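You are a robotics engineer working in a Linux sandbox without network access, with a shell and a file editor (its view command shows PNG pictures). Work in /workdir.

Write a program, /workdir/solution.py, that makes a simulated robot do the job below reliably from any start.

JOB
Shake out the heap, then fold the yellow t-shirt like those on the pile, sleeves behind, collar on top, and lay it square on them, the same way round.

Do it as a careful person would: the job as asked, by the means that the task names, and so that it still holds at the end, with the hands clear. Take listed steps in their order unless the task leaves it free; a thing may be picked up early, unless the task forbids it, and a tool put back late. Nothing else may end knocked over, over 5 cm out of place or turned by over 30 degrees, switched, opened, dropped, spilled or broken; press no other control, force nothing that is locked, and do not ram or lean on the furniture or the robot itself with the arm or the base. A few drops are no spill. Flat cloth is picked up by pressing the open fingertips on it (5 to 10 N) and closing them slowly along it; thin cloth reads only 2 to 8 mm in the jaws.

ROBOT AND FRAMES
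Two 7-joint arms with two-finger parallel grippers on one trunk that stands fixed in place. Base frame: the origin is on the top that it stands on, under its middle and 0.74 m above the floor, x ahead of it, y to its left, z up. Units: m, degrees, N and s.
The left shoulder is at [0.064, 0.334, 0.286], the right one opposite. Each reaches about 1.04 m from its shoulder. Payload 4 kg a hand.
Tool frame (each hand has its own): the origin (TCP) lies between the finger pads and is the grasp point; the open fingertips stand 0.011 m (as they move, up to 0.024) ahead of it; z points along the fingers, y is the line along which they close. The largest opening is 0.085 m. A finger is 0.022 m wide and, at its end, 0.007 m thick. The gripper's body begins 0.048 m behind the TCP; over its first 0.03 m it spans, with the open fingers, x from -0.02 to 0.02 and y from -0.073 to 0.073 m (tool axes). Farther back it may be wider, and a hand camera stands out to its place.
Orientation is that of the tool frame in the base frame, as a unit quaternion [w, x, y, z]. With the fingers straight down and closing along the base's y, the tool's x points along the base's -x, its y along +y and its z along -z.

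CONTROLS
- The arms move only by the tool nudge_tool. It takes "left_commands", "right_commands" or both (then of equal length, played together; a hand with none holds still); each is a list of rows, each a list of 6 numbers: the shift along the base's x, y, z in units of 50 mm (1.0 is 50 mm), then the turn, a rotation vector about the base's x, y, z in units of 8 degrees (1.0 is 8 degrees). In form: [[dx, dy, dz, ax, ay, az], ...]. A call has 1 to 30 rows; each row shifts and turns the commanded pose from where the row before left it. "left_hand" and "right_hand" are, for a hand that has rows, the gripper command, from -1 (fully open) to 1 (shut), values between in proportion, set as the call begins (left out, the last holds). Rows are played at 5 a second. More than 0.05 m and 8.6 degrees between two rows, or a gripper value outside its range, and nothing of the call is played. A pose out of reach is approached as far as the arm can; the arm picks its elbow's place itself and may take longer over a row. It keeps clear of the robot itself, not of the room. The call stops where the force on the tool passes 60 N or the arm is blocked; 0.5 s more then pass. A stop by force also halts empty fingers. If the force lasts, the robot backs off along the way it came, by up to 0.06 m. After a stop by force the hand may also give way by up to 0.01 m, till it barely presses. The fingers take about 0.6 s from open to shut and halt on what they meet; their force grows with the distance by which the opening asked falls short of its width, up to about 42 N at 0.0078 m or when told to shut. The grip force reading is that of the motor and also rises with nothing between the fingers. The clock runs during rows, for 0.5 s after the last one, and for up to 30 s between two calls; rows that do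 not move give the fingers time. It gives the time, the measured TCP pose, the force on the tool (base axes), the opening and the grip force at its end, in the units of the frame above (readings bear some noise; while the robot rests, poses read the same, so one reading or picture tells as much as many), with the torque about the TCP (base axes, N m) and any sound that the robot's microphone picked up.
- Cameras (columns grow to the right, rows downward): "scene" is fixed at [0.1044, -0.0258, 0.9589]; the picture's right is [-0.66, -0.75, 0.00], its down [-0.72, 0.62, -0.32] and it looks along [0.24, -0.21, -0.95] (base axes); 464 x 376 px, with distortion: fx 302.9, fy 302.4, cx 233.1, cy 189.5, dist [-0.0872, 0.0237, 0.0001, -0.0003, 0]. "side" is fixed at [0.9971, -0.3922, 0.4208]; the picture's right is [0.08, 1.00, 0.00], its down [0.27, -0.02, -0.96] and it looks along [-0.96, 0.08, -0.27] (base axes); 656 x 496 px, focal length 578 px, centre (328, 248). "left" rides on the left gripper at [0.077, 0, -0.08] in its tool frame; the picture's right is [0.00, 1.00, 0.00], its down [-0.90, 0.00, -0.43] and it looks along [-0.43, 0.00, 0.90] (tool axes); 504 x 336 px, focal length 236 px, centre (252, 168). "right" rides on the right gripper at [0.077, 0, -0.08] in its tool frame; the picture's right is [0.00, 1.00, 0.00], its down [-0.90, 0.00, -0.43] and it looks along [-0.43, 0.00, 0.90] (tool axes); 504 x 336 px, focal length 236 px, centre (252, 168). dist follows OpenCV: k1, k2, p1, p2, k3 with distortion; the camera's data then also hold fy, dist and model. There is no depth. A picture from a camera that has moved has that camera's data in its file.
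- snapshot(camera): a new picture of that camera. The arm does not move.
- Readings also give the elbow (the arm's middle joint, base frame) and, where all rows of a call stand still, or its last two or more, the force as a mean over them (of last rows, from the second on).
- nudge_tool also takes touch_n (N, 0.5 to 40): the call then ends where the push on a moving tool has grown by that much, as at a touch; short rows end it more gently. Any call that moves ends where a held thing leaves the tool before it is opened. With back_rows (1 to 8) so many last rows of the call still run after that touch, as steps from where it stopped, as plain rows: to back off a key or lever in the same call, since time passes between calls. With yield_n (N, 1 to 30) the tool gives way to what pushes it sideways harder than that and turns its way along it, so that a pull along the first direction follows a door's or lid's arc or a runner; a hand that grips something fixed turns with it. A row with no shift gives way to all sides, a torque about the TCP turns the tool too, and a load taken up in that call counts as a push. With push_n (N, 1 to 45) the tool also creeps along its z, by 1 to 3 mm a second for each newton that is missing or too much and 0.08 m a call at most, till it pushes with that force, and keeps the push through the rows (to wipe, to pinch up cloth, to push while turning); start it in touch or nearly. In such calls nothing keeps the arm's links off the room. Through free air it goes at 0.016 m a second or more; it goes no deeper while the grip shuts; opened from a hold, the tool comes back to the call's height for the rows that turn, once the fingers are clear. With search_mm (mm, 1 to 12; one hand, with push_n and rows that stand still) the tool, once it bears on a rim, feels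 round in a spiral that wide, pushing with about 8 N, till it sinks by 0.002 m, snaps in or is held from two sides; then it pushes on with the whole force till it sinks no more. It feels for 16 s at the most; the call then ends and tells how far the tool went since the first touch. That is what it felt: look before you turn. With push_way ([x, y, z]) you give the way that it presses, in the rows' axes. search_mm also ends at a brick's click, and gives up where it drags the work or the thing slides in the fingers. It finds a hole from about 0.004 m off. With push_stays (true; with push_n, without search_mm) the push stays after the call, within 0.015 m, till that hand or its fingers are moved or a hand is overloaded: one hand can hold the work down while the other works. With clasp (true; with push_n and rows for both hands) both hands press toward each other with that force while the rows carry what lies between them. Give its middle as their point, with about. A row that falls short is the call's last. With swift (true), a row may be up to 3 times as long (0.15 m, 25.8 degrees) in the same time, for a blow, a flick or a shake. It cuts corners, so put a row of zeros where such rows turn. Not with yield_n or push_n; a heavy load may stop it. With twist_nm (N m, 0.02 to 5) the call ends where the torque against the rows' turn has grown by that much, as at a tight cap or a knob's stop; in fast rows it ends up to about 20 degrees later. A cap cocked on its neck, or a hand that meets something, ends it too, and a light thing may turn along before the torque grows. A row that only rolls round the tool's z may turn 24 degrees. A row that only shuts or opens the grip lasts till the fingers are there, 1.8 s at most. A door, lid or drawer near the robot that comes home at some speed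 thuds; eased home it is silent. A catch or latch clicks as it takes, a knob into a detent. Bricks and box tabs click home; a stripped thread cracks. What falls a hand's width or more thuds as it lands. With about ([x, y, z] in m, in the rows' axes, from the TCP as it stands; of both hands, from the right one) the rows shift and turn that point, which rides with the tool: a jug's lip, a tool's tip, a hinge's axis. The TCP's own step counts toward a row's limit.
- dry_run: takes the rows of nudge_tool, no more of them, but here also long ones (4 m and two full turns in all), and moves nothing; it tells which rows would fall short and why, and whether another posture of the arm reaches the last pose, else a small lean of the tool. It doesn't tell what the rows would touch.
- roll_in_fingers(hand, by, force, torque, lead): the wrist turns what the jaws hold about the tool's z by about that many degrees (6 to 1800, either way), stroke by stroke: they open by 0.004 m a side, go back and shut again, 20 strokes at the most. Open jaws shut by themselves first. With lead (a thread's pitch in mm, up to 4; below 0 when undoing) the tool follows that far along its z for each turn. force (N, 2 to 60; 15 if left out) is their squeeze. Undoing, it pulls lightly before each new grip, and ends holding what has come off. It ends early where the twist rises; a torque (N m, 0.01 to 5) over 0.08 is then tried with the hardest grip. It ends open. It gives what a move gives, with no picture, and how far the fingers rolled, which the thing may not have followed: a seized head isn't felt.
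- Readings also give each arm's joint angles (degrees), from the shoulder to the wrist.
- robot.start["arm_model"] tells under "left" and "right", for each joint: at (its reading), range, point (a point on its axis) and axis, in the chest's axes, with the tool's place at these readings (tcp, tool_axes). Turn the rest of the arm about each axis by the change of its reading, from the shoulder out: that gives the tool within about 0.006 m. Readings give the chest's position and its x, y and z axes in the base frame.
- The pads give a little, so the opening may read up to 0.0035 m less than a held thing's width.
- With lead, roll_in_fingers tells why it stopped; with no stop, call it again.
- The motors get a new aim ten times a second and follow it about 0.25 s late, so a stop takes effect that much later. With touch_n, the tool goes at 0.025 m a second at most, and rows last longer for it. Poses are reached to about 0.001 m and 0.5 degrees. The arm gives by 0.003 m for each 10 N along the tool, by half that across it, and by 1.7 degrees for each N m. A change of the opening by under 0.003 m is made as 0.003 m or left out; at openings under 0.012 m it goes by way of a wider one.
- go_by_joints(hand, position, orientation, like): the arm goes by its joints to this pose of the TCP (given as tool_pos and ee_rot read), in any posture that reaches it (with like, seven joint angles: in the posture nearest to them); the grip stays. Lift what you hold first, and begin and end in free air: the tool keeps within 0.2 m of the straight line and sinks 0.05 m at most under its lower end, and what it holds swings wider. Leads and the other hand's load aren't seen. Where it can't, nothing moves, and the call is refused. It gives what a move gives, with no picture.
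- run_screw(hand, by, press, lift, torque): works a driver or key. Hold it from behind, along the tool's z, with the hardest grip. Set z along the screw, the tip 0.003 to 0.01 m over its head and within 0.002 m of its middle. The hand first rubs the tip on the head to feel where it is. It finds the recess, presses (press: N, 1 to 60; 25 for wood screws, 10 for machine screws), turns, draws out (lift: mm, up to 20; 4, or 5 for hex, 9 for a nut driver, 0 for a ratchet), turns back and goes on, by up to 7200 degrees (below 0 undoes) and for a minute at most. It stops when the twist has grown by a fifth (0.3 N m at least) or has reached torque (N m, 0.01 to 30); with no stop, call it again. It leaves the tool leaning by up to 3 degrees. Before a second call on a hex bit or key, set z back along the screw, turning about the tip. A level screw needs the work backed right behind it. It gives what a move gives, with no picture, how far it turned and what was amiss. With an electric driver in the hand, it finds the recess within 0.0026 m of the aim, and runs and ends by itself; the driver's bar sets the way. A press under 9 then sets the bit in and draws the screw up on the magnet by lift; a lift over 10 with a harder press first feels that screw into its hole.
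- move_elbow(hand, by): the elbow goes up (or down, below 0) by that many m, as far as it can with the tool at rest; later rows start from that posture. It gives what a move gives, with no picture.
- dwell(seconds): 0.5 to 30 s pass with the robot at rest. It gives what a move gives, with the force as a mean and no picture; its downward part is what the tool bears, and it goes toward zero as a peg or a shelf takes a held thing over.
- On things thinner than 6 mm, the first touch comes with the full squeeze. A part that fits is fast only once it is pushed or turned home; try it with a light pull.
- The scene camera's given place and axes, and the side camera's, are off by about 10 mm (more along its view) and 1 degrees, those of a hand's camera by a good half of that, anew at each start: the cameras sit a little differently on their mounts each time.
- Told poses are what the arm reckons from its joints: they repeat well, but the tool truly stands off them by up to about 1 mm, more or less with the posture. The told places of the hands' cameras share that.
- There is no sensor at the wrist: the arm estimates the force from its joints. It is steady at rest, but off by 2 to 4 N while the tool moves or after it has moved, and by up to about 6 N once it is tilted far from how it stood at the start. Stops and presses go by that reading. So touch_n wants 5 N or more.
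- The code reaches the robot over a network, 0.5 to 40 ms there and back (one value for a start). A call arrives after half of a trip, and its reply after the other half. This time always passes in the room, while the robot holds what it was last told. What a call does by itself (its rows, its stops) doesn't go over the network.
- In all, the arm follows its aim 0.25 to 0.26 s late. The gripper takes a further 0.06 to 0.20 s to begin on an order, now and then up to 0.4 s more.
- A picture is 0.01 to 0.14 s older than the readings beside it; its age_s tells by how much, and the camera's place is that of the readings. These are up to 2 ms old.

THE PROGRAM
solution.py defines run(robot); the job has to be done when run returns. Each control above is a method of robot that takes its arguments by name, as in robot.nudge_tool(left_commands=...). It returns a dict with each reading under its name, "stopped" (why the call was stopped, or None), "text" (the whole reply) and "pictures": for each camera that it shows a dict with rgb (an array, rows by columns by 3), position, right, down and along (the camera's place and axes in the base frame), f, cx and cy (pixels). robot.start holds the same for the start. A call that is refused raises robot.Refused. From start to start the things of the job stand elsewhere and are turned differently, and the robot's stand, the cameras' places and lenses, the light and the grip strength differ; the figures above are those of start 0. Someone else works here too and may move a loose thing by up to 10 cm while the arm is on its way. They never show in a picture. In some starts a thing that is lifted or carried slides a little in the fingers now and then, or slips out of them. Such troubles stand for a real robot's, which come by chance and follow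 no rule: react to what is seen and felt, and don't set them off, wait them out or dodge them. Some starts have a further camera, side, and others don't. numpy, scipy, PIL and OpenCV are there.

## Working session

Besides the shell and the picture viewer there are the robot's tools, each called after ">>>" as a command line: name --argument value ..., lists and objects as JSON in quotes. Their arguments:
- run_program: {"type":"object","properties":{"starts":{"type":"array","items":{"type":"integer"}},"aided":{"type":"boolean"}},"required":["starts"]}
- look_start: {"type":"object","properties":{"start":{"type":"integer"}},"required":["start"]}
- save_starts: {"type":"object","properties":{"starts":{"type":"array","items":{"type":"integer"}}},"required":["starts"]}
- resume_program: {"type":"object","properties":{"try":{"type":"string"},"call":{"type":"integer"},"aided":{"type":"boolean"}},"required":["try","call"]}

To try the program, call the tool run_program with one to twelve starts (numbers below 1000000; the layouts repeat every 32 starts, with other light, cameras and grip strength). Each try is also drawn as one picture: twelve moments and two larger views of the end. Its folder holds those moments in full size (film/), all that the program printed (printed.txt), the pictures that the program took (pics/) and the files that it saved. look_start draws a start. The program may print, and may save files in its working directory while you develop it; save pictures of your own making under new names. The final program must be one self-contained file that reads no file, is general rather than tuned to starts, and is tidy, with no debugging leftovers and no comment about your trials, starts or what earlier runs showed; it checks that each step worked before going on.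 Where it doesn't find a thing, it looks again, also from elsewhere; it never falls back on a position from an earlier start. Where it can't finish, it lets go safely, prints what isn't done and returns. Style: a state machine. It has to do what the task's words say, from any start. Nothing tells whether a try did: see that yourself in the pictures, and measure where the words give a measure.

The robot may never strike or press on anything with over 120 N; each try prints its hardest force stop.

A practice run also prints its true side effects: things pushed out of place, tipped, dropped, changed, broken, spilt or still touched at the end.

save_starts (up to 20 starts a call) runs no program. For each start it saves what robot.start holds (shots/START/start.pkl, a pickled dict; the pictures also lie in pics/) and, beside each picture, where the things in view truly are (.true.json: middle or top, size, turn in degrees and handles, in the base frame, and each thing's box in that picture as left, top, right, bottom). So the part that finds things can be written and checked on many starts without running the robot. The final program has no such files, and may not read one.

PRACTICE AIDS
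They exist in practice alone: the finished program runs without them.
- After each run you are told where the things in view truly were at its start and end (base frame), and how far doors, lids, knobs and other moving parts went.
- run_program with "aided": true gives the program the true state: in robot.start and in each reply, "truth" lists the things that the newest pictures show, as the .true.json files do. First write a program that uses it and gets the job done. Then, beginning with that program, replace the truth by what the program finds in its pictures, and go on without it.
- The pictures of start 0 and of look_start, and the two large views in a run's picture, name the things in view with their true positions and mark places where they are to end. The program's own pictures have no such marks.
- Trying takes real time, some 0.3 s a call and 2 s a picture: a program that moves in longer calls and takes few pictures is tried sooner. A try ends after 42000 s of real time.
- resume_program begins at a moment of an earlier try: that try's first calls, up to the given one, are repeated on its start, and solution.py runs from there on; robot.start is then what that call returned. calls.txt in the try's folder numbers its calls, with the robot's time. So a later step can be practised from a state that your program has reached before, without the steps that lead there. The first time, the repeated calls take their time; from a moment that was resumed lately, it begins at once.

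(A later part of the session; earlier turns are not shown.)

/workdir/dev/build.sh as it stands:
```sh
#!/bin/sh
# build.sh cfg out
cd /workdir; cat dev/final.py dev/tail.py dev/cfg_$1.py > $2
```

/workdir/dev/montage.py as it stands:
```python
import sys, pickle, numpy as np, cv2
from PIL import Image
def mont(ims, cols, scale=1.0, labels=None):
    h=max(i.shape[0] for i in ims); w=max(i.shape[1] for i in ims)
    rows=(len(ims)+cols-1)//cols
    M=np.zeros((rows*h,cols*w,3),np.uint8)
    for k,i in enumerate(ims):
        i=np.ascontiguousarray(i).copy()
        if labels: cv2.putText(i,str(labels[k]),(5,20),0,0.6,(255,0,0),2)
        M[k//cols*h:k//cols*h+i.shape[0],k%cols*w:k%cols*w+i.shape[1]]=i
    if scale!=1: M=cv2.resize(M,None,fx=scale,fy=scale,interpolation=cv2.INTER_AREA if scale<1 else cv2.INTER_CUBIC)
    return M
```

```bash
cd /workdir; sed -n 520,1000p dev/final.py
```

```text
    def pile_view(self):
        if self.pile is None:
            return self.PILE_VIEW
        x, y = self.pile.frame.origin
        return pose(max(x - 0.02, 0.3), y, *self.PILE_VIEW[2:])

    def step_back(self, view=TABLE_VIEW):
        """Open hands: the right one looks down on the table, the left one on the pile."""
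        self.arms.move({"left": [self.clear_of_table("left"), self.pile_view()],
                        "right": [self.clear_of_table("right"), view]}, dict.fromkeys(HANDS, OPEN))
        self.arms.raise_elbows(HANDS)

    def see_shirt(self, height=0.008):
        """Look for the shirt with the right hand, from other places too if need be."""
        start = self.arms.pose("right")
        for shift in (None, (0.1, 0, 0.05), (0, -0.15, 0.05), (0.05, 0.12, 0.1)):
            if shift:
                self.arms.move({"right": [start + pose(*shift)]})
            self.shirt = Shirt(self.arms.look("right"), height)
            if self.shirt.area > 0.01:
                return self.shirt
        raise GiveUp("it is nowhere to be seen on the table")

    def see_pile(self):
        """Look for the pile with the left hand, from other places too if need be."""
        start = self.arms.pose("left")
        for shift in (None, (0, 0, 0.12), (0.05, 0.15, 0.1), (0.1, -0.08, 0.1)):
            if shift:
                self.arms.move({"left": [start + pose(*shift)]})
            pile = Pile.find(self.arms.look("left"))
            if pile:
                self.pile = pile
                return pile
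        raise GiveUp("the pile is nowhere to be seen")

    # ---- shaking out

    def survey(self):
        self.step_back()
        self.see_shirt(0.05 if self.heaped else 0.015)
        if self.pile is None:
            self.see_pile()
        return State.PICK_UP

    def pick_up(self):
        arms = self.arms
        arms.move({"right": [level("right", 0.52, -0.33, 0.3)]})
        if self.heaped:
            self.heaped = False
            self.grasp_heap()
        else:
            self.pinch_anywhere()
        arms.expect_hold("left")
        self.holder, self.grabs = "left", 0
        arms.move({"left": [at_height(arms.pose("left"), 0.3), level("left", HANG_X, 0, 0.64)]})
        arms.shake(["left"], 0.13, times=3)
        return State.REGRASP

    def grasp_heap(self):
        """Close the left hand on the top folds of the heap, wherever it lies by then."""
        arms, middle = self.arms, self.shirt.points.mean(axis=0)
        for _ in range(3):
            arms.move({"left": [pose(*middle, 0.26, -90)]})
            heap = Shirt(arms.look("left"), 0.06)
            if heap.area < 0.005:
                raise Setback("the heap is no longer where it was seen")
            seen, middle = middle, heap.points.mean(axis=0)
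            if np.linalg.norm(middle - seen) < 0.03:
                break
        arms.move({"left": [pose(*middle, 0.15, -90), pose(*middle, 0.05, -90)]}, step=0.05)
        arms.grip(["left"], 0)

    def pinch_anywhere(self):
        """Pinch the shirt with the left hand near an end of it, however high it lies there."""
        points = self.shirt.points
        handy = points[(points[:, 0] > 0.18) & (points[:, 0] < TABLE_FRONT - 0.02) & (points[:, 1] > -0.3)
                       & (np.linalg.norm(points - SHOULDER["left"][:2], axis=1) > 0.2)]
        if len(handy) == 0:
            handy = points
        middle = handy.mean(axis=0)
        end = handy[np.argmax(np.linalg.norm(handy - middle, axis=1))]
        outward = heading_of(end - middle)
        place = pinch_pose("left", end - 0.025 * unit(outward), outward)
        self.arms.hover({"left": place}, 0.05, height=0.08)
        self.arms.move({"left": [raised(place, -0.005)]}, step=0.01, turn=8, touch_n=6)
        self.arms.grip(["left"], 0, push_n=7)

    def regrasp(self):
        arms, holder, seeker = self.arms, self.holder, OTHER[self.holder]
        tail = self.find_tail()
        length = arms.pose(holder)[2] - tail[2]
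        grab = level(seeker, *tail, lean=100)
        grab[:3] += 0.019 * finger_axis(grab)
        before = grab + pose(0, 0.1 * SIGN[seeker], -0.03)
        arms.move({seeker: [before, raised(grab, -0.03), raised(grab, 0.026)]}, step=0.05)
        arms.grip([seeker], 0)
        if not arms.holds(seeker):
            arms.move({seeker: [before]}, {seeker: OPEN})
            return State.REGRASP
        self.grabs += 1
        # The hands part and come to one height, so that the cloth hangs free between them.
        apart = min(length, 0.5) / 4
        middle = (arms.pose(holder)[2] + tail[2]) / 2
        paths = {holder: [level(holder, HANG_X, apart * SIGN[holder], middle + apart)],
                 seeker: [level(seeker, HANG_X, apart * SIGN[seeker], middle - apart)]}
        if self.grabs >= 3 and length > 0.48:
            self.span = length - 0.035
            self.spread(paths, {hand: -90 * SIGN[hand] for hand in HANDS})
            return State.LAY_OUT
        for hand in HANDS:
            paths[hand].append(level(hand, HANG_X, 1.2 * apart * SIGN[hand], 0.6))
        arms.move(paths)
        arms.expect_hold(seeker)
        arms.move({holder: [arms.pose(holder), arms.pose(holder) + pose(0, 0.07 * SIGN[holder], -0.03)],
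                   seeker: [arms.pose(seeker), raised(arms.pose(seeker), 0.08)]}, {holder: OPEN})
        self.holder = seeker
        return State.REGRASP

    def find_tail(self):
        """Hang the shirt up and find its lowest point from three views of the free hand."""
        arms, holder, seeker = self.arms, self.holder, OTHER[self.holder]
        top, eye, stand_off = (0.8 if self.grabs else 0.64), 0.25, 0.16 * SIGN[seeker]

        def view(x):
            return level(seeker, HANG_X + x, stand_off, eye, lean=98)

        for _ in range(5):
            arms.move({holder: [level(holder, HANG_X, 0, top)], seeker: [view(0.1)]}, {seeker: OPEN})
            arms.wait(0.6)
            arms.expect_hold(holder)
            pictures = [arms.look(seeker)]
            cloth = hanging_cloth(pictures, 0)
            middle = cloth[np.abs(cloth[:, 1]) < 0.003]
            if len(middle) < 30:
                eye, top = min(eye + 0.06, 0.4), max(top - 0.06, 0.55)
                continue
            too_low = eye - 0.035 - middle[:, 2].min()
            if too_low > 0:
                eye, top = max(eye - 0.03, 0.19), min(top + 0.05, 0.85)
                continue
            if too_low < -0.13:
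                eye = middle[:, 2].min() - 0.03
                continue
            for x in (-0.1, 0):
                arms.move({seeker: [view(x)]})
                pictures.append(arms.look(seeker))
            cloth = hanging_cloth(pictures, 0)
            if len(cloth) > 100:
                return lowest_tail(cloth)
        raise Setback("the lowest point of the hanging shirt was not found")

    # ---- spreading

    def over_front(self, x, z, lean, yaws):
        """Poses of both hands that hold the shirt spread across the table."""
        right = min(-0.15 - self.span / 2, -0.345) if self.span < 0.47 else -0.345
        return {hand: pose(x, right + self.span * (hand == "left"), z, yaws[hand], lean, -20 * SIGN[hand])
                for hand in HANDS}

    def spread(self, paths, yaws):
        """Go on from some paths to hold the shirt just taut, above the table's front."""
        ends = self.over_front(0.54, 0.47, 20, yaws)
        self.arms.move({hand: paths[hand] + [ends[hand]] for hand in HANDS})
        self.arms.expect_hold(*HANDS)
        if self.arms.tension() > 7:
            self.span -= 0.025

    def lay_out(self):
        arms = self.arms
        yaws = {hand: arms.pose(hand)[3] for hand in HANDS}
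        arms.shake(HANDS, 0.09)
        way = [self.over_front(*point, yaws) for point in
               [(0.63, 0.41, 25), (0.62, 0.27, 15), (0.5, 0.17, 5), (0.36, 0.11, -5), (0.215, 0.06, -22)]]
        way[-1]["right"][2] = 0.03
        arms.move({hand: [places[hand] for places in way] for hand in HANDS}, step=0.07)
        arms.expect_hold(*HANDS)
        line = Frame((arms.pose("left")[:2] + arms.pose("right")[:2]) / 2, 0)
        arms.grip(["right"], 0.03)
        arms.move({"right": [arms.pose("right") + pose(0.02, -0.03, 0.05), self.clear_of_table("right"),
                             self.TABLE_VIEW]}, {"right": OPEN})
        arms.raise_elbows(["right"])
        shirt = self.see_shirt()
        outlines = {"both": BY_TIPS, "right": BY_HEM_CORNER_AND_TIP, "left": BY_HEM_CORNER_AND_TIP * [-1, 1]}
        fits = {tip: shirt.fit(outline, line) for tip, outline in outlines.items()}
        tip = min(fits, key=lambda key: fits[key][0])
        misfit, frame = fits[tip]
        if misfit > 0.016:
            raise Setback("the laid shirt shows no known outline")
        if tip == "both":
            self.face_up = self.face_up and not shirt.shows_print
            self.targets = {hand: (frame.xy((HEM[0] * SIGN[hand], TIP[1])), frame.heading + 45 * SIGN[hand])
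                            for hand in HANDS}
            return State.TAKE_HEM
        self.face_up = shirt.shows_print
        self.targets = {OTHER[tip]: (frame.xy(outlines[tip][3]), frame.heading - 28 * SIGN[tip])}
        if tip == "right":
            self.targets["right"] = (frame.xy(outlines[tip][-1] + (0.02, 0.03)), frame.heading - 90)
        return State.TAKE_TIPS

    def release_left(self):
        if self.arms.holds("left"):
            self.arms.grip(["left"], 0.03)

    def take_corners(self, place_for, via, slack=None):
        """Pinch the target corners, after a second look at each from just above it."""
        def places():
            return {hand: place_for(hand, self.on_table(point - 0.013 * unit(outward)), outward)
                    for hand, (point, outward) in self.targets.items()}

        self.aim(dict.fromkeys(self.targets, self.shirt), 0.07)
        self.arms.hover(places(), 0.038, via, height=0.08)
        self.aim({hand: Shirt(self.arms.look(hand), 0.005) for hand in self.targets}, 0.035)
        self.arms.pinch(places(), slack)

    def aim(self, shirts, radius):
        for hand, (point, outward) in self.targets.items():
            corner = shirts[hand].corner(point, outward, radius)
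            if corner is None:
                raise Setback("a corner is not where it should be")
            self.targets[hand] = corner, outward

    @staticmethod
    def on_table(point):
        return np.array([min(point[0], TABLE_FRONT - 0.018), max(point[1], TABLE_RIGHT + 0.018)])

    def take_tips(self):
        arms = self.arms
        if "left" in self.targets:
            self.release_left()
        self.take_corners(pinch_pose, {hand: [self.clear_of_table(hand)] for hand in self.targets})
        arms.expect_hold(*HANDS)
        here = {hand: arms.pose(hand) for hand in HANDS}
        self.span = np.clip(np.linalg.norm(here["left"][:2] - here["right"][:2]), 0.4, 0.46)
        self.spread({hand: [raised(here[hand], 0.12)] for hand in HANDS}, {hand: here[hand][3] for hand in HANDS})
        return State.LAY_OUT

    def take_hem(self):
        arms = self.arms
        self.release_left()
        across = self.targets["left"][0] - self.targets["right"][0]
        hem = Frame((0, 0), nearest_angle(heading_of(across) - 90, 0))
        self.take_corners(lambda hand, point, _: pose(*point, 0, hem.heading - 45 * SIGN[hand]),
                          {hand: [self.clear_of_table(hand)] for hand in HANDS},
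                          {hand: -0.012 * SIGN[hand] * hem.axes[0] for hand in HANDS})
        arms.expect_hold(*HANDS)
        left, right = arms.pose("left")[:2], arms.pose("right")[:2]
        if not 0.25 < np.linalg.norm(left - right) < 0.34:
            raise Setback("the corners taken are not those of the hem")
        hem = Frame((left + right) / 2, hem.heading)
        up = self.by_hem(hem, [(-0.02, 0.18, 70, 10, 0)])
        aloft = self.by_hem(Frame((0.5, -0.14), self.DRAPE_HEADING), [(0, 0.5, 90, 35, 0)])
        if abs(hem.heading) > 45:
            turning = self.by_hem(Frame((0.42, -0.08), hem.heading / 2), [(0, 0.42, 90, 15, 0)])
            up = {hand: up[hand] + turning[hand] for hand in HANDS}
        arms.move({hand: up[hand] + aloft[hand] for hand in HANDS}, step=0.08)
        arms.shake(HANDS, 0.07)
        return State.TURN_OVER if self.face_up else State.DRAPE

    def by_hem(self, frame, way):
        """Paths of the hands that hold the hem: rows of v, z, inward yaw, lean and extra width."""
        return {hand: [frame.pose(SIGN[hand] * (self.HEM_HOLD + wider), v, z, -yaw * SIGN[hand], 0, lean)
                       for v, z, yaw, lean, wider in way] for hand in HANDS}

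    def turn_over(self):
        arms = self.arms
        frame = Frame((0.36, min(self.pile.corners[:, 1].min() - 0.14, -0.02)), -78)
        turning = self.by_hem(Frame((0.44, -0.22), -40), [(0, 0.5, 75, 25, 0)])
        laying = self.by_hem(frame, [(0.29, 0.47, 65, 25, 0), (0.27, 0.3, 65, 15, 0), (0.17, 0.13, 65, 0, 0),
                                     (0.08, 0.05, 65, -15, 0), (0.025, 0.02, 65, -28, -0.003)])
        arms.move({hand: turning[hand] + laying[hand] for hand in HANDS}, step=0.07)
        arms.expect_hold(*HANDS)
        arms.let_go(self.by_hem(frame, [(0.015, 0.024, 65, -30, 0.008), (-0.01, 0.02, 65, -30, 0.022),
                                        (-0.01, 0.1, 65, -30, 0.022)]))
        self.step_back()
        self.see_shirt()
        hem = frame.shifted(0, 0, 180)
        self.targets = {hand: (hem.xy((HEM[0] * SIGN[hand], 0)), hem.heading + 45 * SIGN[hand]) for hand in HANDS}
        self.face_up = False
        return State.TAKE_HEM

    def drape(self):
        arms = self.arms
        frame = Frame((0.125, np.clip(self.pile.corners[:, 1].min() - 0.205, -0.12, -0.095)), self.DRAPE_HEADING)
        arms.move(self.by_hem(frame, [(0.52, 0.48, 90, 35, 0), (0.51, 0.28, 90, 15, 0), (0.38, 0.16, 100, 0, 0),
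                                      (0.2, 0.08, 120, -15, 0), (0.1, 0.045, 135, -25, 0),
                                      (0.035, 0.018, 135, -33, -0.003)]), step=0.07)
        arms.expect_hold(*HANDS)
        arms.let_go(self.by_hem(frame, [(0.025, 0.024, 135, -33, 0.008), (0.005, 0.02, 135, -36, 0.026),
                                        (0.005, 0.1, 135, -36, 0.026)]))
        self.step_back()
        self.see_pile()
        shirt = self.see_shirt()
        body = shirt.body_frame(frame.heading)
        widths = [np.ptp(shirt.span(body, v)) for v in np.arange(0.04, 0.25, 0.03)]
        if min(widths) < 0.32 or max(widths) > 0.38:
            raise Setback("the shirt does not lie flat")
        cuffs = {hand: self.cuff(body, SIGN[hand]) for hand in HANDS}
        if not shirt.shows_print and min(u for u, _ in cuffs.values()) > 0.205:
            return State.FOLD_LEFT
        self.face_up = shirt.shows_print
        self.targets = {hand: (body.xy((u * SIGN[hand], v)), body.heading + 75 * SIGN[hand])
                        for hand, (u, v) in cuffs.items()}
        return State.TAKE_TIPS

    # ---- folding

    def cuff(self, body, sign):
        """How far out (u) a sleeve reaches, at the place (v) where it is best pinched."""
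        uv = body.uv(self.shirt.points[self.shirt.points[:, 0] < TABLE_FRONT + 0.01]) * [sign, 1]
        uv = uv[uv[:, 1] > ARMPIT[1]]
        if len(uv) == 0:
            raise Setback("the shirt is shorter than it should be")
        v = uv[np.argmax(uv @ [0.97, 0.24]), 1] - 0.022
        return (self.shirt.span(body, v) * sign).max(), v

    def fold_left(self):
        self.fold_side(1)
        return State.FOLD_RIGHT

    def fold_right(self):
        self.fold_side(-1)
        return State.FOLD_HALF

    def fold_side(self, sign):
        """Fold one side in: the left hand takes its hem corner and the right hand its cuff."""
        arms, shirt = self.arms, self.shirt
        body = shirt.body_frame(self.DRAPE_HEADING)
        stations = np.arange(0.04, 0.25, 0.01)
        half_width = np.polyfit(stations, [np.ptp(shirt.span(body, v)) / 2 for v in stations], 1)
        strip = self.pile.size[0] - 0.006
        flap = HEM[0] - strip / 2
        holds = {"left": ((shirt.span(body, 0.035) * sign).max(), 0.028, -15 if sign > 0 else -27),
                 "right": (*self.cuff(body, sign), 0)}
        starts, folds, strokes = {}, {}, {}
        for hand, (edge, v, lean_v) in holds.items():
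            half = np.polyval(half_width, v)
            # The second flap makes up for half of what the first one left too wide or too narrow.
            crease = half - (flap if sign > 0 else (flap + 2 * half - strip) / 2)
            start, end = edge - 0.004, 2 * crease - edge + 0.015
            arch = min(0.04, 0.02 + 0.15 * (start - end))
            way = [(start, 0, 0), (start - 0.008, 0.7 * arch, 0), (start - 0.03, arch, 7), (end + 0.02, arch, 35),
                   (end, 0.018, 35), (end - 0.012, 0.026, 35), (end - 0.03, 0.032, 35), (end - 0.03, 0.12, 35)]
            path = [body.pose(sign * u, v, z, 0, sign * lean_u, lean_v) for u, z, lean_u in way]
            starts[hand], folds[hand], strokes[hand] = path[0], path[1:5], path[5:]
        arms.hover(starts, 0.036, {"left": [body.pose(0.2, 0.1, 0.22, 0, 0, -15)],
                                   "right": [body.pose(0.15 * sign, 0.37, 0.3)]})
        arms.pinch(starts)
        arms.expect_hold(*HANDS)
        arms.move(folds, step=0.04, turn=8)
        arms.let_go(strokes)
        self.step_back()
        shirt = self.see_shirt()
        body = shirt.body_frame(body.heading)
        reach = max((shirt.span(body, v) * sign).max() for v in np.arange(0.02, 0.39, 0.02))
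        if reach > (strip if sign < 0 else strip + flap) / 2 + 0.025:
            raise Setback("the side has not stayed folded in")

    def fold_half(self):
        arms, shirt = self.arms, self.shirt
        body = shirt.body_frame(self.DRAPE_HEADING)
        right_edge, left_edge = shirt.span(body, 0.025)
        body = body.shifted((left_edge + right_edge) / 2, 0)
        half = (left_edge - right_edge) / 2 - 0.024
        start = leaned_into_reach("right", body.pose(-half, 0.006, 0, -90, -12))
        if start is None:
            raise Setback("the hem lies out of reach")
        lean = body.axes[0] @ start[4:]

        def paths(frame, way):
            return {hand: [frame.pose(SIGN[hand] * (half + wider), v, z, -90, lean_u, lean_v)
                           for v, z, lean_u, lean_v, wider in way] for hand in HANDS}

        above, down = (paths(body, [row]) for row in [(0.12, 0.25, lean, 0, 0), (0.006, 0, lean, 0, 0)])
        starts = {hand: down[hand][0] for hand in HANDS}
        arms.hover(starts, 0.04, above)
        arms.pinch(starts)
        arms.expect_hold(*HANDS)
        # Lifting the hem straight up draws the collar in from over the table's edge.
        arms.move(paths(body, [(0.012, 0.05, lean, 0, 0.002), (0.02, 0.165, lean, 0, 0.004),
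                               (0.06, 0.165, lean, 0, 0.004), (0.24, 0.135, 0, 0, 0.004)]), step=0.045, turn=8)
        arms.expect_hold(*HANDS)
        collar = self.collar_frame(body)
        arms.move(paths(collar, [(-0.08, 0.09, 0, -5, 0.004), (-0.033, 0.035, 0, -15, 0.004)]), step=0.045, turn=8)
        arms.let_go(paths(collar, [(-0.021, 0.04, 0, -15, 0.004), (0.004, 0.04, 0, -10, 0.004),
                                   (0.004, 0.13, 0, 0, 0.004)]))
        self.step_back(self.PACKET_VIEW)
        self.see_shirt(0.012)
        return State.STACK

    def collar_frame(self, body):
        """The frame at the middle of the strip's far end, as the hands see it on their way."""
        uv = np.vstack([body.uv(Shirt(self.arms.look(hand), 0.006).points) for hand in HANDS])
        uv = uv[(uv[:, 1] > 0.3) & (np.abs(uv[:, 0]) < 0.15)]
        if len(uv) < 1000:
            raise Setback("the collar is not where it should be")
        far = np.percentile(uv[:, 1], 99.7)
        shoulders = uv[np.abs(uv[:, 1] - far + 0.05) < 0.015, 0]
        return body.shifted(np.percentile(shoulders, [0.5, 99.5]).mean(), far)

    # ---- stacking

    def stack(self):
        arms, pile = self.arms, self.see_pile()
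        packet, size = rectangle(self.shirt.points, self.DRAPE_HEADING)
        if np.abs(size - pile.size).max() > 0.04:
            raise Setback("the packet has not the size of those on the pile")
        self.targets = {hand: (packet.xy((SIGN[hand] * size[0] / 2, size[1] / 2 - 0.018)),
                               packet.heading + 45 * SIGN[hand]) for hand in HANDS}
        self.aim(dict.fromkeys(HANDS, self.shirt), 0.04)
        starts = {hand: pose(*(point - 0.02 * unit(outward)), 0.003, packet.heading + 90 + 45 * SIGN[hand],
                             *(-6 * unit(outward))) for hand, (point, outward) in self.targets.items()}
        arms.hover(starts, 0.052, {hand: [raised(starts[hand], 0.22)] for hand in HANDS})
        arms.pinch(starts, {hand: -0.012 * SIGN[hand] * packet.axes[0] for hand in HANDS})
        arms.expect_hold(*HANDS)
        left, right = (packet.uv(arms.pose(hand)) for hand in HANDS)
        grip, half = packet.shifted(*(left + right) / 2), (left[0] - right[0]) / 2

        def paths(way):
            """Rows of frame, v, z, the turn that follows the cloth's flip, leans and extra width."""
            return {hand: [frame.pose(SIGN[hand] * (half + wider), v, z, 90 + SIGN[hand] * flip,
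                                      -SIGN[hand] * lean_out, lean_v)
                           for frame, v, z, flip, lean_out, lean_v, wider in way] for hand in HANDS}

        top = pile.frame.shifted(0, -pile.size[1] / 2)
        hold = 0.038
        arms.move(paths([(grip, -0.01, 0.05, 35, 12, 0, 0), (grip, -0.06, 0.17, 15, 22, 0, 0),
                         (grip, -0.08, 0.31, 0, 25, 0, 0)]), step=0.045, turn=8)
        arms.expect_hold(*HANDS)
        arms.move(paths([(top, 0.26, 0.31, 0, 25, 0, 0), (top, 0.26, 0.25, 0, 25, 0, 0)]), step=0.06)
        arms.expect_hold(*HANDS)
        arms.move(paths([(top, 0.22, 0.22, -5, 25, 0, 0), (top, 0.14, 0.15, -20, 25, -5, 0),
                         (top, 0.07, 0.09, -40, 28, -10, 0), (top, hold, 0.066, -50, 30, -10, 0)]),
                  step=0.035, turn=8)
        arms.let_go(paths([(top, hold - 0.008, 0.07, -50, 30, -10, 0.012),
                           (top, hold - 0.025, 0.072, -50, 30, -10, 0.04),
                           (top, hold - 0.015, 0.16, -50, 30, -10, 0.045)]), 0.03)
        return State.INSPECT

    def inspect(self):
        self.step_back()
        pile = self.pile
        shirt = Shirt(self.arms.look("left"), PILE_TOP + 0.008)
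        if shirt.area < 0.02:
            raise Setback("the shirt is not on the pile")
        edges = np.percentile(pile.frame.uv(shirt.points), [0.2, 99.8], axis=0)
        if np.abs(edges - [-pile.size / 2, pile.size / 2]).max() > 0.025 or not shirt.shows_print:
            raise Setback("the shirt does not lie square on the pile")
        return State.DONE

    # ---- setbacks

    def recover(self):
        arms = self.arms
        holding = [hand for hand in HANDS if arms.holds(hand)]
        if not holding:
            return State.SURVEY
        self.holder, self.grabs = holding[0], 1
        free = OTHER[self.holder]
        arms.move({hand: [self.clear_of_table(hand)] for hand in HANDS}, {free: OPEN})
        arms.move({self.holder: [level(self.holder, HANG_X, 0.1 * SIGN[self.holder], 0.6, lean=60)],
                   free: [level(free, 0.5, 0.3 * SIGN[free], 0.35, lean=60)]})
        arms.raise_elbows(HANDS)
        return State.REGRASP

    def put_down(self):
        """Lower whatever is held onto the table, let go of it and lift the hands clear."""
        arms = self.arms
        try:
            holding = [hand for hand in HANDS if arms.holds(hand)]
            if holding:
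                arms.move({hand: [self.clear_of_table(hand)] for hand in HANDS})
                arms.move({hand: [pose(0.38, -0.13 + 0.12 * SIGN[hand], z) for z in (0.4, 0.1)] for hand in HANDS})
            arms.grip(HANDS, OPEN)
            self.step_back()
        except Setback as setback:
            print(f"While letting go: {setback}.")


def run(robot):
    Job(robot).run()
```

```bash
cd /workdir; cat dev/tail.py; cat dev/mock.py
```

```text
# ======================================================== debug tail (not part of the deliverable)
import os, pickle, time as _time, traceback
_LOG = open('log.txt', 'w')
def say(*a): print(*a, file=_LOG, flush=True)
class Halt(Exception): pass
class Spy:
    def __init__(s, robot):
        s.r = robot; s.start = robot.start; s.Refused = robot.Refused; s.n = 0; s.t0 = _time.time(); s.log = []; s.job = None; s.last = robot.start; s.cams = list(robot.start['pictures']) or ['side', 'scene']
    def note(s, name, r, k):
        s.n += 1; s.last = r; a = Arms(s); a.readings = r
        extra = ' '.join(f'{x}={k[x]:.2g}' for x in k if x.endswith(('_hand', '_n')))
        rows = max([len(k[x]) for x in k if x.endswith('commands')] or [0])
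        say(s.n, s.job.state.name, name, rows, extra, 't', r.get('time'), 'real %.0f' % (_time.time() - s.t0), 'stop', r.get('stopped'))
        for h in HANDS:
            p = a.pose(h); say('     ', h[0], np.round(p[:3], 3).tolist(), np.round(p[3:]).astype(int).tolist(), r.get(h + '_opening'), r.get(h + '_ft_force'), [round(v) for v in r.get(h + '_joint angles')], 'e', np.round(r[h + '_elbow'], 2).tolist())
        for l in r['text'].split('\n'):
            if l and not l.startswith(('time', 'left', 'right', 'chest')): say('      #', l)
        return r
    def nudge_tool(s, **k):
        r = s.note('nudge', s.r.nudge_tool(**k), k)
        if WATCH(s.job.state, k): s.snapshot('side' if 'side' in s.cams else 'scene', 'w')
        return r
    def dwell(s, **k): return s.note('dwell', s.r.dwell(**k), k)
    def move_elbow(s, **k): return s.note('elbow', s.r.move_elbow(**k), k)
    def snapshot(s, camera, tag=''):
        r = s.r.snapshot(camera=camera); s.n += 1; r = dict(r); truth = r.pop('truth', None)
        say(s.n, 'snap', camera, tag, 'idx', len(s.log))
        for t in truth or []:
            if 'yellow t' in t['name']: say('      truth', t['own_corners'], t['neck'], t['lies_open'], t['top_z'])
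            if 'blue t' in t['name'] and camera == 'left': say('      pile', t['centre'], t['yaw'] - 90)
        s.log.append((s.job.state.name + tag, camera, r['pictures'][camera], truth, {k: v for k, v in s.last.items() if k not in ('pictures', 'text')}))
        s.save()
        return r
    def save(s): pickle.dump(s.log, open('log.pkl', 'wb'))
def _traced(owner, name, show):
    f = owner[name] if isinstance(owner, dict) else getattr(owner, name)
    def g(*a, **k):
        r = f(*a, **k); say('   >', name, show(r, *a)); return r
    if isinstance(owner, dict): owner[name] = g
    else: setattr(owner, name, g)
_fr = lambda f: '%s %.1f' % (np.round(f.origin, 3).tolist(), f.heading)
_traced(globals(), 'lowest_tail', lambda r, *a: r.round(3))
_traced(globals(), 'rectangle', lambda r, *a: (_fr(r[0]), r[1].round(3)))
_traced(Shirt, 'fit', lambda r, *a: (round(r[0], 4), _fr(r[1]), 'print', a[0].shows_print))
_traced(Shirt, 'corner', lambda r, *a: (None if r is None else r.round(3), 'near', np.round(a[1], 3), round(a[2])))
def _prof(sh, f):
    uv = f.uv(sh.points); out = []
    for v in np.arange(0.02, 0.48, 0.05):
        u = uv[np.abs(uv[:, 1] - v) < 0.003, 0]
        if len(u): out.append((int(u.min() * 1000), int(u.max() * 1000)))
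    return out
_traced(Shirt, 'body_frame', lambda r, *a: (_fr(r), _prof(a[0], r), 'print', a[0].shows_print))
_traced(Job, 'collar_frame', lambda r, *a: _fr(r))
_traced(Job, 'cuff', lambda r, *a: np.round(r, 3))
class SpiedJob(Job):
    def step(s):
        say('STATE', s.state.name, 't', s.arms.time, 'face_up', s.face_up, 'span', s.span, 'grabs', s.grabs)
        if os.environ.get('STORE'): s.arms.robot.r.job = {k: (v.name if k == 'state' else (v.frame.origin, v.frame.heading, v.size) if k == 'pile' and v else v) for k, v in s.__dict__.items() if k not in ('arms', 'shirt')}; s.arms.robot.r.store(os.environ['STORE'] + '_' + s.state.name)
        s.seen = getattr(s, 'seen', []) + [s.state.name]
        if HALT(s) or s.state.name == os.environ.get('HALT'): raise Halt()
        super().step()
_print = print
def print(*a, **k):
    if 'file' not in k: say('PRINT', *a)
    _print(*a, **k)
def run(robot):
    spy = Spy(robot); job = spy.job = SpiedJob(spy)
    if os.environ.get('RESUME'):
        d = dict(robot.job); d['state'] = State[d['state']]; d['pile'] = d['pile'] and Pile(Frame(*d['pile'][:2]), d['pile'][2]); d['seen'] = []; job.__dict__.update(d)
        job.shirt = Shirt(job.arms.look('right'))
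    try:
        SETUP(job)
        job.run()
    except Halt: print('halted at', job.state.name)
    except Exception: print(traceback.format_exc())
    for c in spy.cams:
        if c in ('side', 'scene'): spy.snapshot(c, 'end')
"""python3 dev/mock.py PROG SEED INIT [NAME]; INIT: heap | tips | side | file.pkl"""
import sys,pickle,os,time,copy; sys.path.insert(0,'/workdir/dev')
from kin import *
from render import *
from clear import chain,clearance,samp
from montage import mont,Image
class Refused(Exception): pass
HS=('left','right')
CAMR=np.array([[0,1,0],[-0.9035,0,-0.4286],[-0.4286,0,0.9035]])
def tipz(w): return 0.024-0.013*(w/0.085)**2.4
def obox(p,R,c,h):
    V=np.array([[a,b,d] for a in(-1,1) for b in(-1,1) for d in(-1,1)])*h+c
    return V@R.T+p,np.array([[1,5,7],[1,7,3],[0,1,3],[0,3,2],[4,6,7],[4,7,5],[0,4,5],[0,5,1],[2,3,7],[2,7,6],[0,2,6],[0,6,4]])
class Mock:
    Refused=Refused
    def __init__(s,seed):
        st=pickle.load(open(f'/workdir/shots/{seed%32}/start.pkl','rb')); s.rs=rs=np.random.RandomState(seed)
        s.q={h:np.radians(st[h+'_joint angles']) for h in HS}; s.t=0; s.w={h:0.085 for h in HS}; s.wc=dict(s.w)
        s.c=Cloth((rs.uniform(0.29,0.39),rs.uniform(0.205,0.33),rs.uniform(-15,25)),lgb=float(os.environ.get('LGB',0.02)))
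        s.hold={h:None for h in HS}; s.film=[]; s.F=np.zeros((2,3)); s.warn=[]; s.am=st['arm_model']
        e=float(os.environ.get('CAMERR',1)); s.cerr={h:(rs.randn(3)*0.003*e,Rot.from_rotvec(rs.randn(3)*0.33*e,degrees=True).as_matrix()) for h in HS}
        s.view=lookat([1.05,-0.2,0.85],[0.36,-0.07,0.1],f=400); s.sleep=0
    def fk(s,h): return ARMS[h].fk(s.q[h])[:2]
    def bodies(s,skip=None):
        out=[]
        for h in HS:
            pts,p,R=chain(h,s.q[h]); w=max(s.w[h],0.003); z=tipz(w)
            for sg in(-1,1):
                out.append((obox(p,R,[0,sg*(w/2+0.0035),z-0.019],[0.011,0.0035,0.019]),(50,50,52)))
                for k in range(3): out.append((obox(p,R,[0,sg*(w/2+0.012+0.006*k),z-0.04-0.012*k],[0.014,0.007,0.007]),(40,40,42)))
            if h!=skip:
                out.append((tube(p-0.05*R[:,2],p-0.15*R[:,2],0.04),(40,40,42))); out.append((obox(p,R,[0.077,0,-0.1],[0.012,0.02,0.02]),(40,40,42)))
            for k,(a,b) in enumerate(zip(pts[:4],pts[1:5])):
                if h!=skip or k<3: out.append((tube(a,b,0.044),(215,215,215)))
        return out
    def truth(s):
        x=s.c.x[:,:3].astype(float); r=lambda u,v:x[near(u,v)].round(3).tolist(); px,py,pa=s.c.pile
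        return [dict(name='yellow t-shirt',own_corners=[r(-0.175,0),r(0.175,0),r(0.253,0.385),r(-0.253,0.385)],neck=r(0,0.46),lies_open=0,top_z=round(x[:,2].max(),3),centre=x.mean(0).tolist()),
                dict(name='folded blue t-shirt',centre=[px,py,0.031],yaw=pa+90)]
    def read(s,text='',stop=None):
        r={'time':round(s.t,1),'stopped':stop,'text':text,'pictures':{},'truth':s.truth(),'arm_model':s.am}
        for k,h in enumerate(HS):
            p,R,P,_=ARMS[h].fk(s.q[h]); x,y,z,w=Rot.from_matrix(R).as_quat(); f=s.F[k]*np.array([3,3,1])+s.rs.randn(3)*0.3
            r.update({h+'_tool_pos':list(p),h+'_ee_rot':[w,x,y,z],h+'_joint angles':list(np.degrees(s.q[h])),h+'_opening':round(s.w[h],4),h+'_ft_force':f.round(1).tolist(),h+'_elbow':list(P[3]),h+'_grip_force':0})
        return r
    def capture(s,h):
        p,R=s.fk(h); L=(s.c.x[:,:3]-p)@R; w=s.w[h]; z=tipz(w)
        low=s.c.x[:,2]<0.06; pressed=s.pressed.get(h)
        m=(np.abs(L[:,0])<0.013)&(np.abs(L[:,1])<w/2+0.005)&(L[:,2]>-0.03)&(L[:,2]<z+(0.02 if pressed else 0.002))&(s.c.att<0)
        if not m.any(): return
        L0=L[m]; L1=L0.copy(); y=L0[:,1]; mid=(y.max()+y.min())/2; half=(y.max()-y.min())/2
        L1[:,1]=np.sign(y-mid)*0.001
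        if pressed: L1[:,2]=0.022-(half-np.abs(y-mid))+np.minimum(L0[:,2]-L0[:,2].max(),0)
        s.hold[h]=[np.where(m)[0],L0,L1,w,min(0.01,0.0015+0.0003*m.sum())]; s.c.att[m]=HS.index(h); s.c.ap[m]=s.c.x[m]
    def run(s,goal,T,speed=0.14):
        n=int(round(T*100)); a={h:s.fk(h) for h in HS}
        for h,(p,R) in goal.items(): s.q[h]=ARMS[h].step(s.q[h],p,R,iters=6)
        b={h:s.fk(h) for h in HS}; rv={h:Rot.from_matrix(b[h][1]@a[h][1].T).as_rotvec() for h in HS}; F=0
        for i in range(n):
            for h in HS:
                H=s.hold[h]; lo=H[4] if H else 0; to=max(s.wc[h],lo); s.w[h]+=np.clip(to-s.w[h],-speed*0.01,0.0014)
                if H and s.wc[h]>0.012 and s.w[h]>lo+0.006: s.c.att[H[0]]=-1; s.hold[h]=H=None
                if H:
                    t=(i+1)/n; ang=np.linalg.norm(rv[h]); R=rodr(rv[h]/max(ang,1e-9),ang*t)@a[h][1]; p=a[h][0]+(b[h][0]-a[h][0])*t
                    s.sm[h]=(p,R) if h not in s.sm else (s.sm[h][0]*0.88+0.12*p,s.sm[h][1]*0.88+0.12*R); p,R=s.sm[h]
                    f=np.clip((H[3]-s.w[h])/max(H[3]-lo,1e-6),0,1) if s.wc[h]<=0.012 else 1
                    X=(H[1]+(H[2]-H[1])*f)@R.T+p; X[:,2]=np.maximum(X[:,2],0.001); s.c.av[H[0],:3]=(X-s.c.ap[H[0],:3])/20; s.sleep=0
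                else: s.sm.pop(h,None)
            if s.sleep<60: F=s.c.tick(); s.sleep=s.sleep+1 if np.abs(s.c.v).mean()<0.004 else 0; s.F=s.F*0.8+0.2*F
        s.t+=T
        d=clearance(s.q['left'],s.q['right'])
        if d[0]<0.11: s.txt.add('ARMS %.2f %s %s'%d)
        for h in HS:
            pts,p,R=chain(h,s.q[h]); S=np.r_[samp(pts[2:]),[p+R@[0.085,0,-0.09]]]
            if np.hypot(S[:,0],S[:,1]).min()<0.09: s.txt.add('POLE '+h)
            lo=S[S[:,2]<0.35]
            if len(lo) and np.linalg.norm(lo[:,:2]-pts[0][:2],axis=1).min()<0.11: s.txt.add('OWNBASE '+h)
            if p[2]+R[2,2]*tipz(s.w[h])<s.ground(p)-0.004: s.txt.add('GROUND '+h)
    sm={}
    def ground(s,p):
        px,py,pa=s.c.pile; d=Rot.from_euler('z',-pa,degrees=True).apply([p[0]-px,p[1]-py,0])
        return 0.041 if abs(d[0])<0.125 and abs(d[1])<0.11 else 0 if p[0]<0.56 else -1
    def nudge_tool(s,**k):
        s.txt=set(); s.pressed={}; s.sm=dict(s.sm); rows={h:np.array(k[h+'_commands'],float) for h in HS if k.get(h+'_commands') is not None}
        n={len(v) for v in rows.values()}; assert len(n)==1; n=n.pop(); assert 1<=n<=30
        m=3 if k.get('swift') else 1; goal={h:s.fk(h) for h in rows}; closing=False
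        assert not(k.get('swift') and 'push_n' in k)
        for h,v in rows.items():
            if np.linalg.norm(v[:,:3],axis=1).max()>m or np.linalg.norm(v[:,3:],axis=1).max()*8>8.6*m: raise Refused('row too long')
            if 'push_n' in k:
                p,R=goal[h]; d=(p[2]-max(s.ground(p),0)-0.003)/-R[2,2]-tipz(s.w[h])
                if d<0.02 and s.ground(p)>=0: goal[h]=(p+R[:,2]*d,R); s.pressed[h]=True
        if 'push_n' in k: s.run(goal,0.1)
        for h in rows:
            if k.get(h+'_hand') is not None:
                g=k[h+'_hand']; assert -1<=g<=1; s.wc[h]=0.085*(1-g)/2
                if s.wc[h]<0.01 and not s.hold[h] and s.w[h]>0.012: s.capture(h); closing=True
        worst=0
        for i in range(n):
            for h,v in rows.items(): p,R=goal[h]; goal[h]=(p+v[i,:3]*0.05,Rot.from_rotvec(v[i,3:]*8,degrees=True).as_matrix()@R)
            s.run(goal,0.2,0.06)
            for h in rows:
                x,Q=s.fk(h); e=np.linalg.norm(x-goal[h][0])+0.3*Rot.from_matrix(goal[h][1]@Q.T).magnitude()
                if e>0.004: s.txt.add('SHORT %s %.2f'%(h,e))
            if os.environ.get('FILM') and i%int(os.environ['FILM'])==1: s.frame()
        if closing: s.run({},1.2,0.06)
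        s.run({},0.5); s.frame(); w={t[:6]:t for t in sorted(s.txt,key=lambda t:(t[:4]!='ARMS')*t or str(1-float(t[5:9])))}; s.warn+=[(round(s.t,1),t) for t in w.values()]
        return s.read('\n'.join(w.values()))
    def dwell(s,seconds):
        s.txt=set(); s.run({},seconds); return s.read()
    def go_by_joints(s,hand,position,orientation,like=None):
        s.txt=set(); w,x,y,z=orientation; R=Rot.from_quat([x,y,z,w]).as_matrix()
        s.q[hand]=ARMS[hand].step(np.radians(like) if like is not None else s.q[hand],np.array(position),R,iters=40); s.run({},2.0); return s.read()
    def move_elbow(s,hand,by):
        s.txt=set(); p,R=s.fk(hand); A=ARMS[hand]; q=s.q[hand]; z0=A.fk(q)[2][3][2]
        for i in range(150):
            x,Q,P,ax=A.fk(q); n=np.linalg.svd(np.r_[np.cross(ax,x-P).T,ax.T])[2][-1]
            c=[A.step(q+0.03*g*n,p,R) for g in(-1,1)]; z=[A.fk(k)[2][3][2]*np.sign(by) for k in c]
            if max(z)<=P[3][2]*np.sign(by)+1e-5 or abs(P[3][2]-z0)>=abs(by): break
            q=c[int(np.argmax(z))]
        s.q[hand]=q; s.run({},1.0); return s.read('\n'.join(s.txt))
    def frame(s): s.film.append((s.t,cv2.imencode('.jpg',render(s.c,s.view,s.bodies()))[1]))
    def snapshot(s,camera):
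        r=s.read()
        if camera in HS:
            p,R=s.fk(camera); dp,dR=s.cerr[camera]
            mk=lambda o,Q:dict(position=p+R@o,right=R@Q[0],down=R@Q[1],along=R@Q[2],f=235.8,cx=252,cy=168)
            pic=mk(np.array([0.077,0,-0.08]),CAMR); pic['rgb']=render(s.c,mk(np.array([0.077,0,-0.08])+dp,CAMR@dR),s.bodies(camera))
        else:
            pic=lookat([0.1,-0.02,0.96],[0.33,-0.1,0],(1,0,0),300) if camera=='scene' else lookat([1,-0.39,0.42],[0,-0.31,0.14],f=440); pic['rgb']=render(s.c,pic,s.bodies())
        r['pictures']={camera:pic}; return r
    def place(s,h,pose,far=1):
        if not far: s.q[h]=ARMS[h].step(s.q[h],np.array(pose[:3]),orient(*pose[3:]).as_matrix(),iters=10); return
        p0,R0_=s.fk(h); R=orient(*pose[3:]).as_matrix(); rv=Rot.from_matrix(R@R0_.T).as_rotvec()
        d=p0[:2]-[0.06,0.33 if h=='left' else -0.33]; yaw=np.degrees(np.arctan2(d[1],d[0])+s.q[h][6]*(1 if h=='right' else -1))
        for t in np.linspace(0,1,30): s.q[h]=ARMS[h].step(s.q[h],p0+(np.array(pose[:3])-p0)*t,orient(yaw+(pose[3]-yaw)*t,pose[4]*t,pose[5]*t).as_matrix())
    def init(s,kind):
        c=s.c; s.txt=set(); s.pressed={}; rs=s.rs; s.sm={}
        if kind=='heap':
            R=Rot.random(random_state=rs); c.x[:,:3]=R.apply(np.c_[UV-[0,0.24],SIDE*TH/2])*0.9+[0.31,-0.15,0.36]
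            k=rs.randint(c.N); c.att[k]=0; c.ap[k]=c.x[k]; c.av[k,:3]=([0.31,-0.15,0.62]-c.x[k,:3])/1000
            for i in range(150):
                if i==50: c.av[:]=0
                c.tick()
            c.av[k,:3]=np.array([0,0,-0.5])/3000
            for i in range(150): c.tick()
            c.att[:]=-1
            for i in range(60): c.tick()
            return
        if kind=='tips': pl,pr=[0.55,0.13,0.45,-21,30,-1],[0.55,-0.358,0.449,20,30,1]; ul,ur=np.array([0.245,0.38]),np.array([-0.245,0.38])
        sg=1
        s.place('left',pl); s.place('right',pr)
        s.q={'left':np.radians([52,9,30,79,6,65,-4]),'right':np.radians([-70,23,-91,83,32,68,1])}; s.place('left',pl,0); s.place('right',pr,0); c.set_pile((0.35,0.3,-10))
        e=(ul-ur)/np.linalg.norm(ul-ur); n=np.array([e[1],-e[0]]); n*=np.sign((np.array([0,0.24])-ul)@n)
        a=(UV-(ul+ur)/2)@e; b=(UV-ul)@n
        c.x[:,:3]=np.c_[0.56+np.maximum(-b,0),(pl[1]+pr[1])/2+a,0.44-np.maximum(b,0)]
        for h,u in(('left',ul),('right',ur)):
            m=np.linalg.norm(UV-u,axis=1)<0.016; p,R=s.fk(h); L=(c.x[m,:3]-p)@R; L1=L-L.mean(0)+[0,0,0.015]
            s.hold[h]=[np.where(m)[0],L1,L1,0.05,0.003]; c.att[m]=HS.index(h); c.ap[m]=c.x[m]; s.w[h]=0.003; s.wc[h]=0
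        s.run({},1.0); s.t=0
    def sheet(s,path,t0=0,cols=6,scale=0.62,mx=36):
        F=[f for f in s.film if f[0]>=t0]; F=[F[int(i)] for i in np.unique(np.linspace(0,len(F)-1,mx).round())]
        Image.fromarray(mont([cv2.imdecode(f[1],1) for f in F],cols,scale,['%.1f'%f[0] for f in F])).save(path)
    def store(s,name):
        f=s.film; s.film=[]; d=dict(s.__dict__); d.pop('start',None); pickle.dump(d,open(f'/workdir/mock/{name}.pkl','wb')); s.film=f
    def verdict(s):
        px,py,pa=s.c.pile; d=Rot.from_euler('z',-pa,degrees=True).apply(s.c.x[:,:3].astype(float)-[px,py,0]); lo,hi=d.min(0),d.max(0)
        return 'x %.3f %.3f (-.122 .122) y %.3f %.3f (.1075) z %.3f %.3f neck %s'%(lo[0],hi[0],lo[1],hi[1],lo[2],hi[2],d[near(0,0.46)].round(3))
if __name__=='__main__':
    prog,seed,init=sys.argv[1],int(sys.argv[2]),sys.argv[3]; name=sys.argv[4] if len(sys.argv)>4 else 'm%d'%seed
    src=open(prog).read(); D=f'/workdir/runs/{name}'; os.makedirs(D,exist_ok=True); os.makedirs('/workdir/mock',exist_ok=True); os.chdir(D)
    m=Mock(seed)
    if init.endswith('.pkl'): m.__dict__.update(pickle.load(open('/workdir/mock/'+init,'rb'))); m.warn=[]
    else: m.init(init)
    m.start=m.read(); g={'__name__':'solution'}; exec(compile(src,prog,'exec'),g); t=time.time()
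    try: g['run'](m)
    finally:
        m.frame(); m.sheet(D+'/film.png'); pickle.dump(m.film,open('film.pkl','wb')); m.store(name)
        print(name,'sim %.0f real %.0f'%(m.t,time.time()-t),m.verdict()); print(m.warn[:14])
```

```bash
cd /workdir; cat > dev/cfg_mock.py <<'E'
WATCH = lambda state, k: False
HALT = lambda job: job.seen.count('RECOVER') > int(os.environ.get('REC', 0))
def SETUP(job):
    job.heaped = False
E
dev/build.sh mock mock/p.py; (STORE=h1 timeout 550 python3 dev/mock.py /workdir/mock/p.py 1 heap m1 > mock/o1.txt 2>&1 &) ; STORE=h2 timeout 550 python3 dev/mock.py /workdir/mock/p.py 2 heap m2; sleep 5; cat mock/o1.txt; grep -E "STATE|PRINT|>|#" runs/m1/log.txt | cut -c1-200
```

```text
INSPECT: the shirt does not lie square on the pile.
halted at RECOVER
m2 sim 177 real 207 x -0.131 0.081 (-.122 .122) y -0.168 0.136 (.1075) z 0.001 0.073 neck [-0.036 -0.005  0.057]
[(83.6, 'POLE right'), (117.1, 'OWNBASE right'), (119.4, 'OWNBASE right'), (119.4, 'POLE right'), (142.3, 'ARMS 0.06 fore fore'), (143.0, 'ARMS 0.06 fore fore'), (144.3, 'ARMS 0.06 fore fore'), (146.0, 'ARMS 0.07 fore fore')]
TAKE_TIPS: a corner is not where it should be.
halted at RECOVER
m1 sim 54 real 150 x -0.070 0.189 (-.122 .122) y -0.651 -0.151 (.1075) z 0.001 0.108 neck [ 0.081 -0.566  0.004]
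[(53.1, 'POLE right')]
STATE SURVEY t 0 face_up False span None grabs 0
   > rectangle ('[0.328, 0.291] -15.6', array([0.216, 0.245]))
STATE PICK_UP t 2.7 face_up False span None grabs 0
STATE REGRASP t 14.6 face_up False span None grabs 0
   > lowest_tail [0.429 0.026 0.374]
STATE REGRASP t 25.6 face_up False span None grabs 1
   > lowest_tail [ 0.444 -0.072  0.282]
STATE REGRASP t 36.1 face_up False span None grabs 2
   > lowest_tail [0.418 0.056 0.286]
STATE LAY_OUT t 45.7 face_up False span 0.47899999999447496 grabs 3
      # POLE right
   > fit (np.float64(0.026), '[0.253, -0.161] 8.0', 'print', np.False_)
   > fit (np.float64(0.0164), '[0.107, -0.042] -2.0', 'print', np.False_)
   > fit (np.float64(0.0155), '[0.11, -0.146] 8.0', 'print', np.False_)
STATE TAKE_TIPS t 54.1 face_up False span 0.47899999999447496 grabs 3
   > corner (None, 'near', array([ 0.457, -0.186]), -20)
PRINT TAKE_TIPS: a corner is not where it should be.
STATE RECOVER t 54.1 face_up False span 0.47899999999447496 grabs 3
PRINT halted at RECOVER
```

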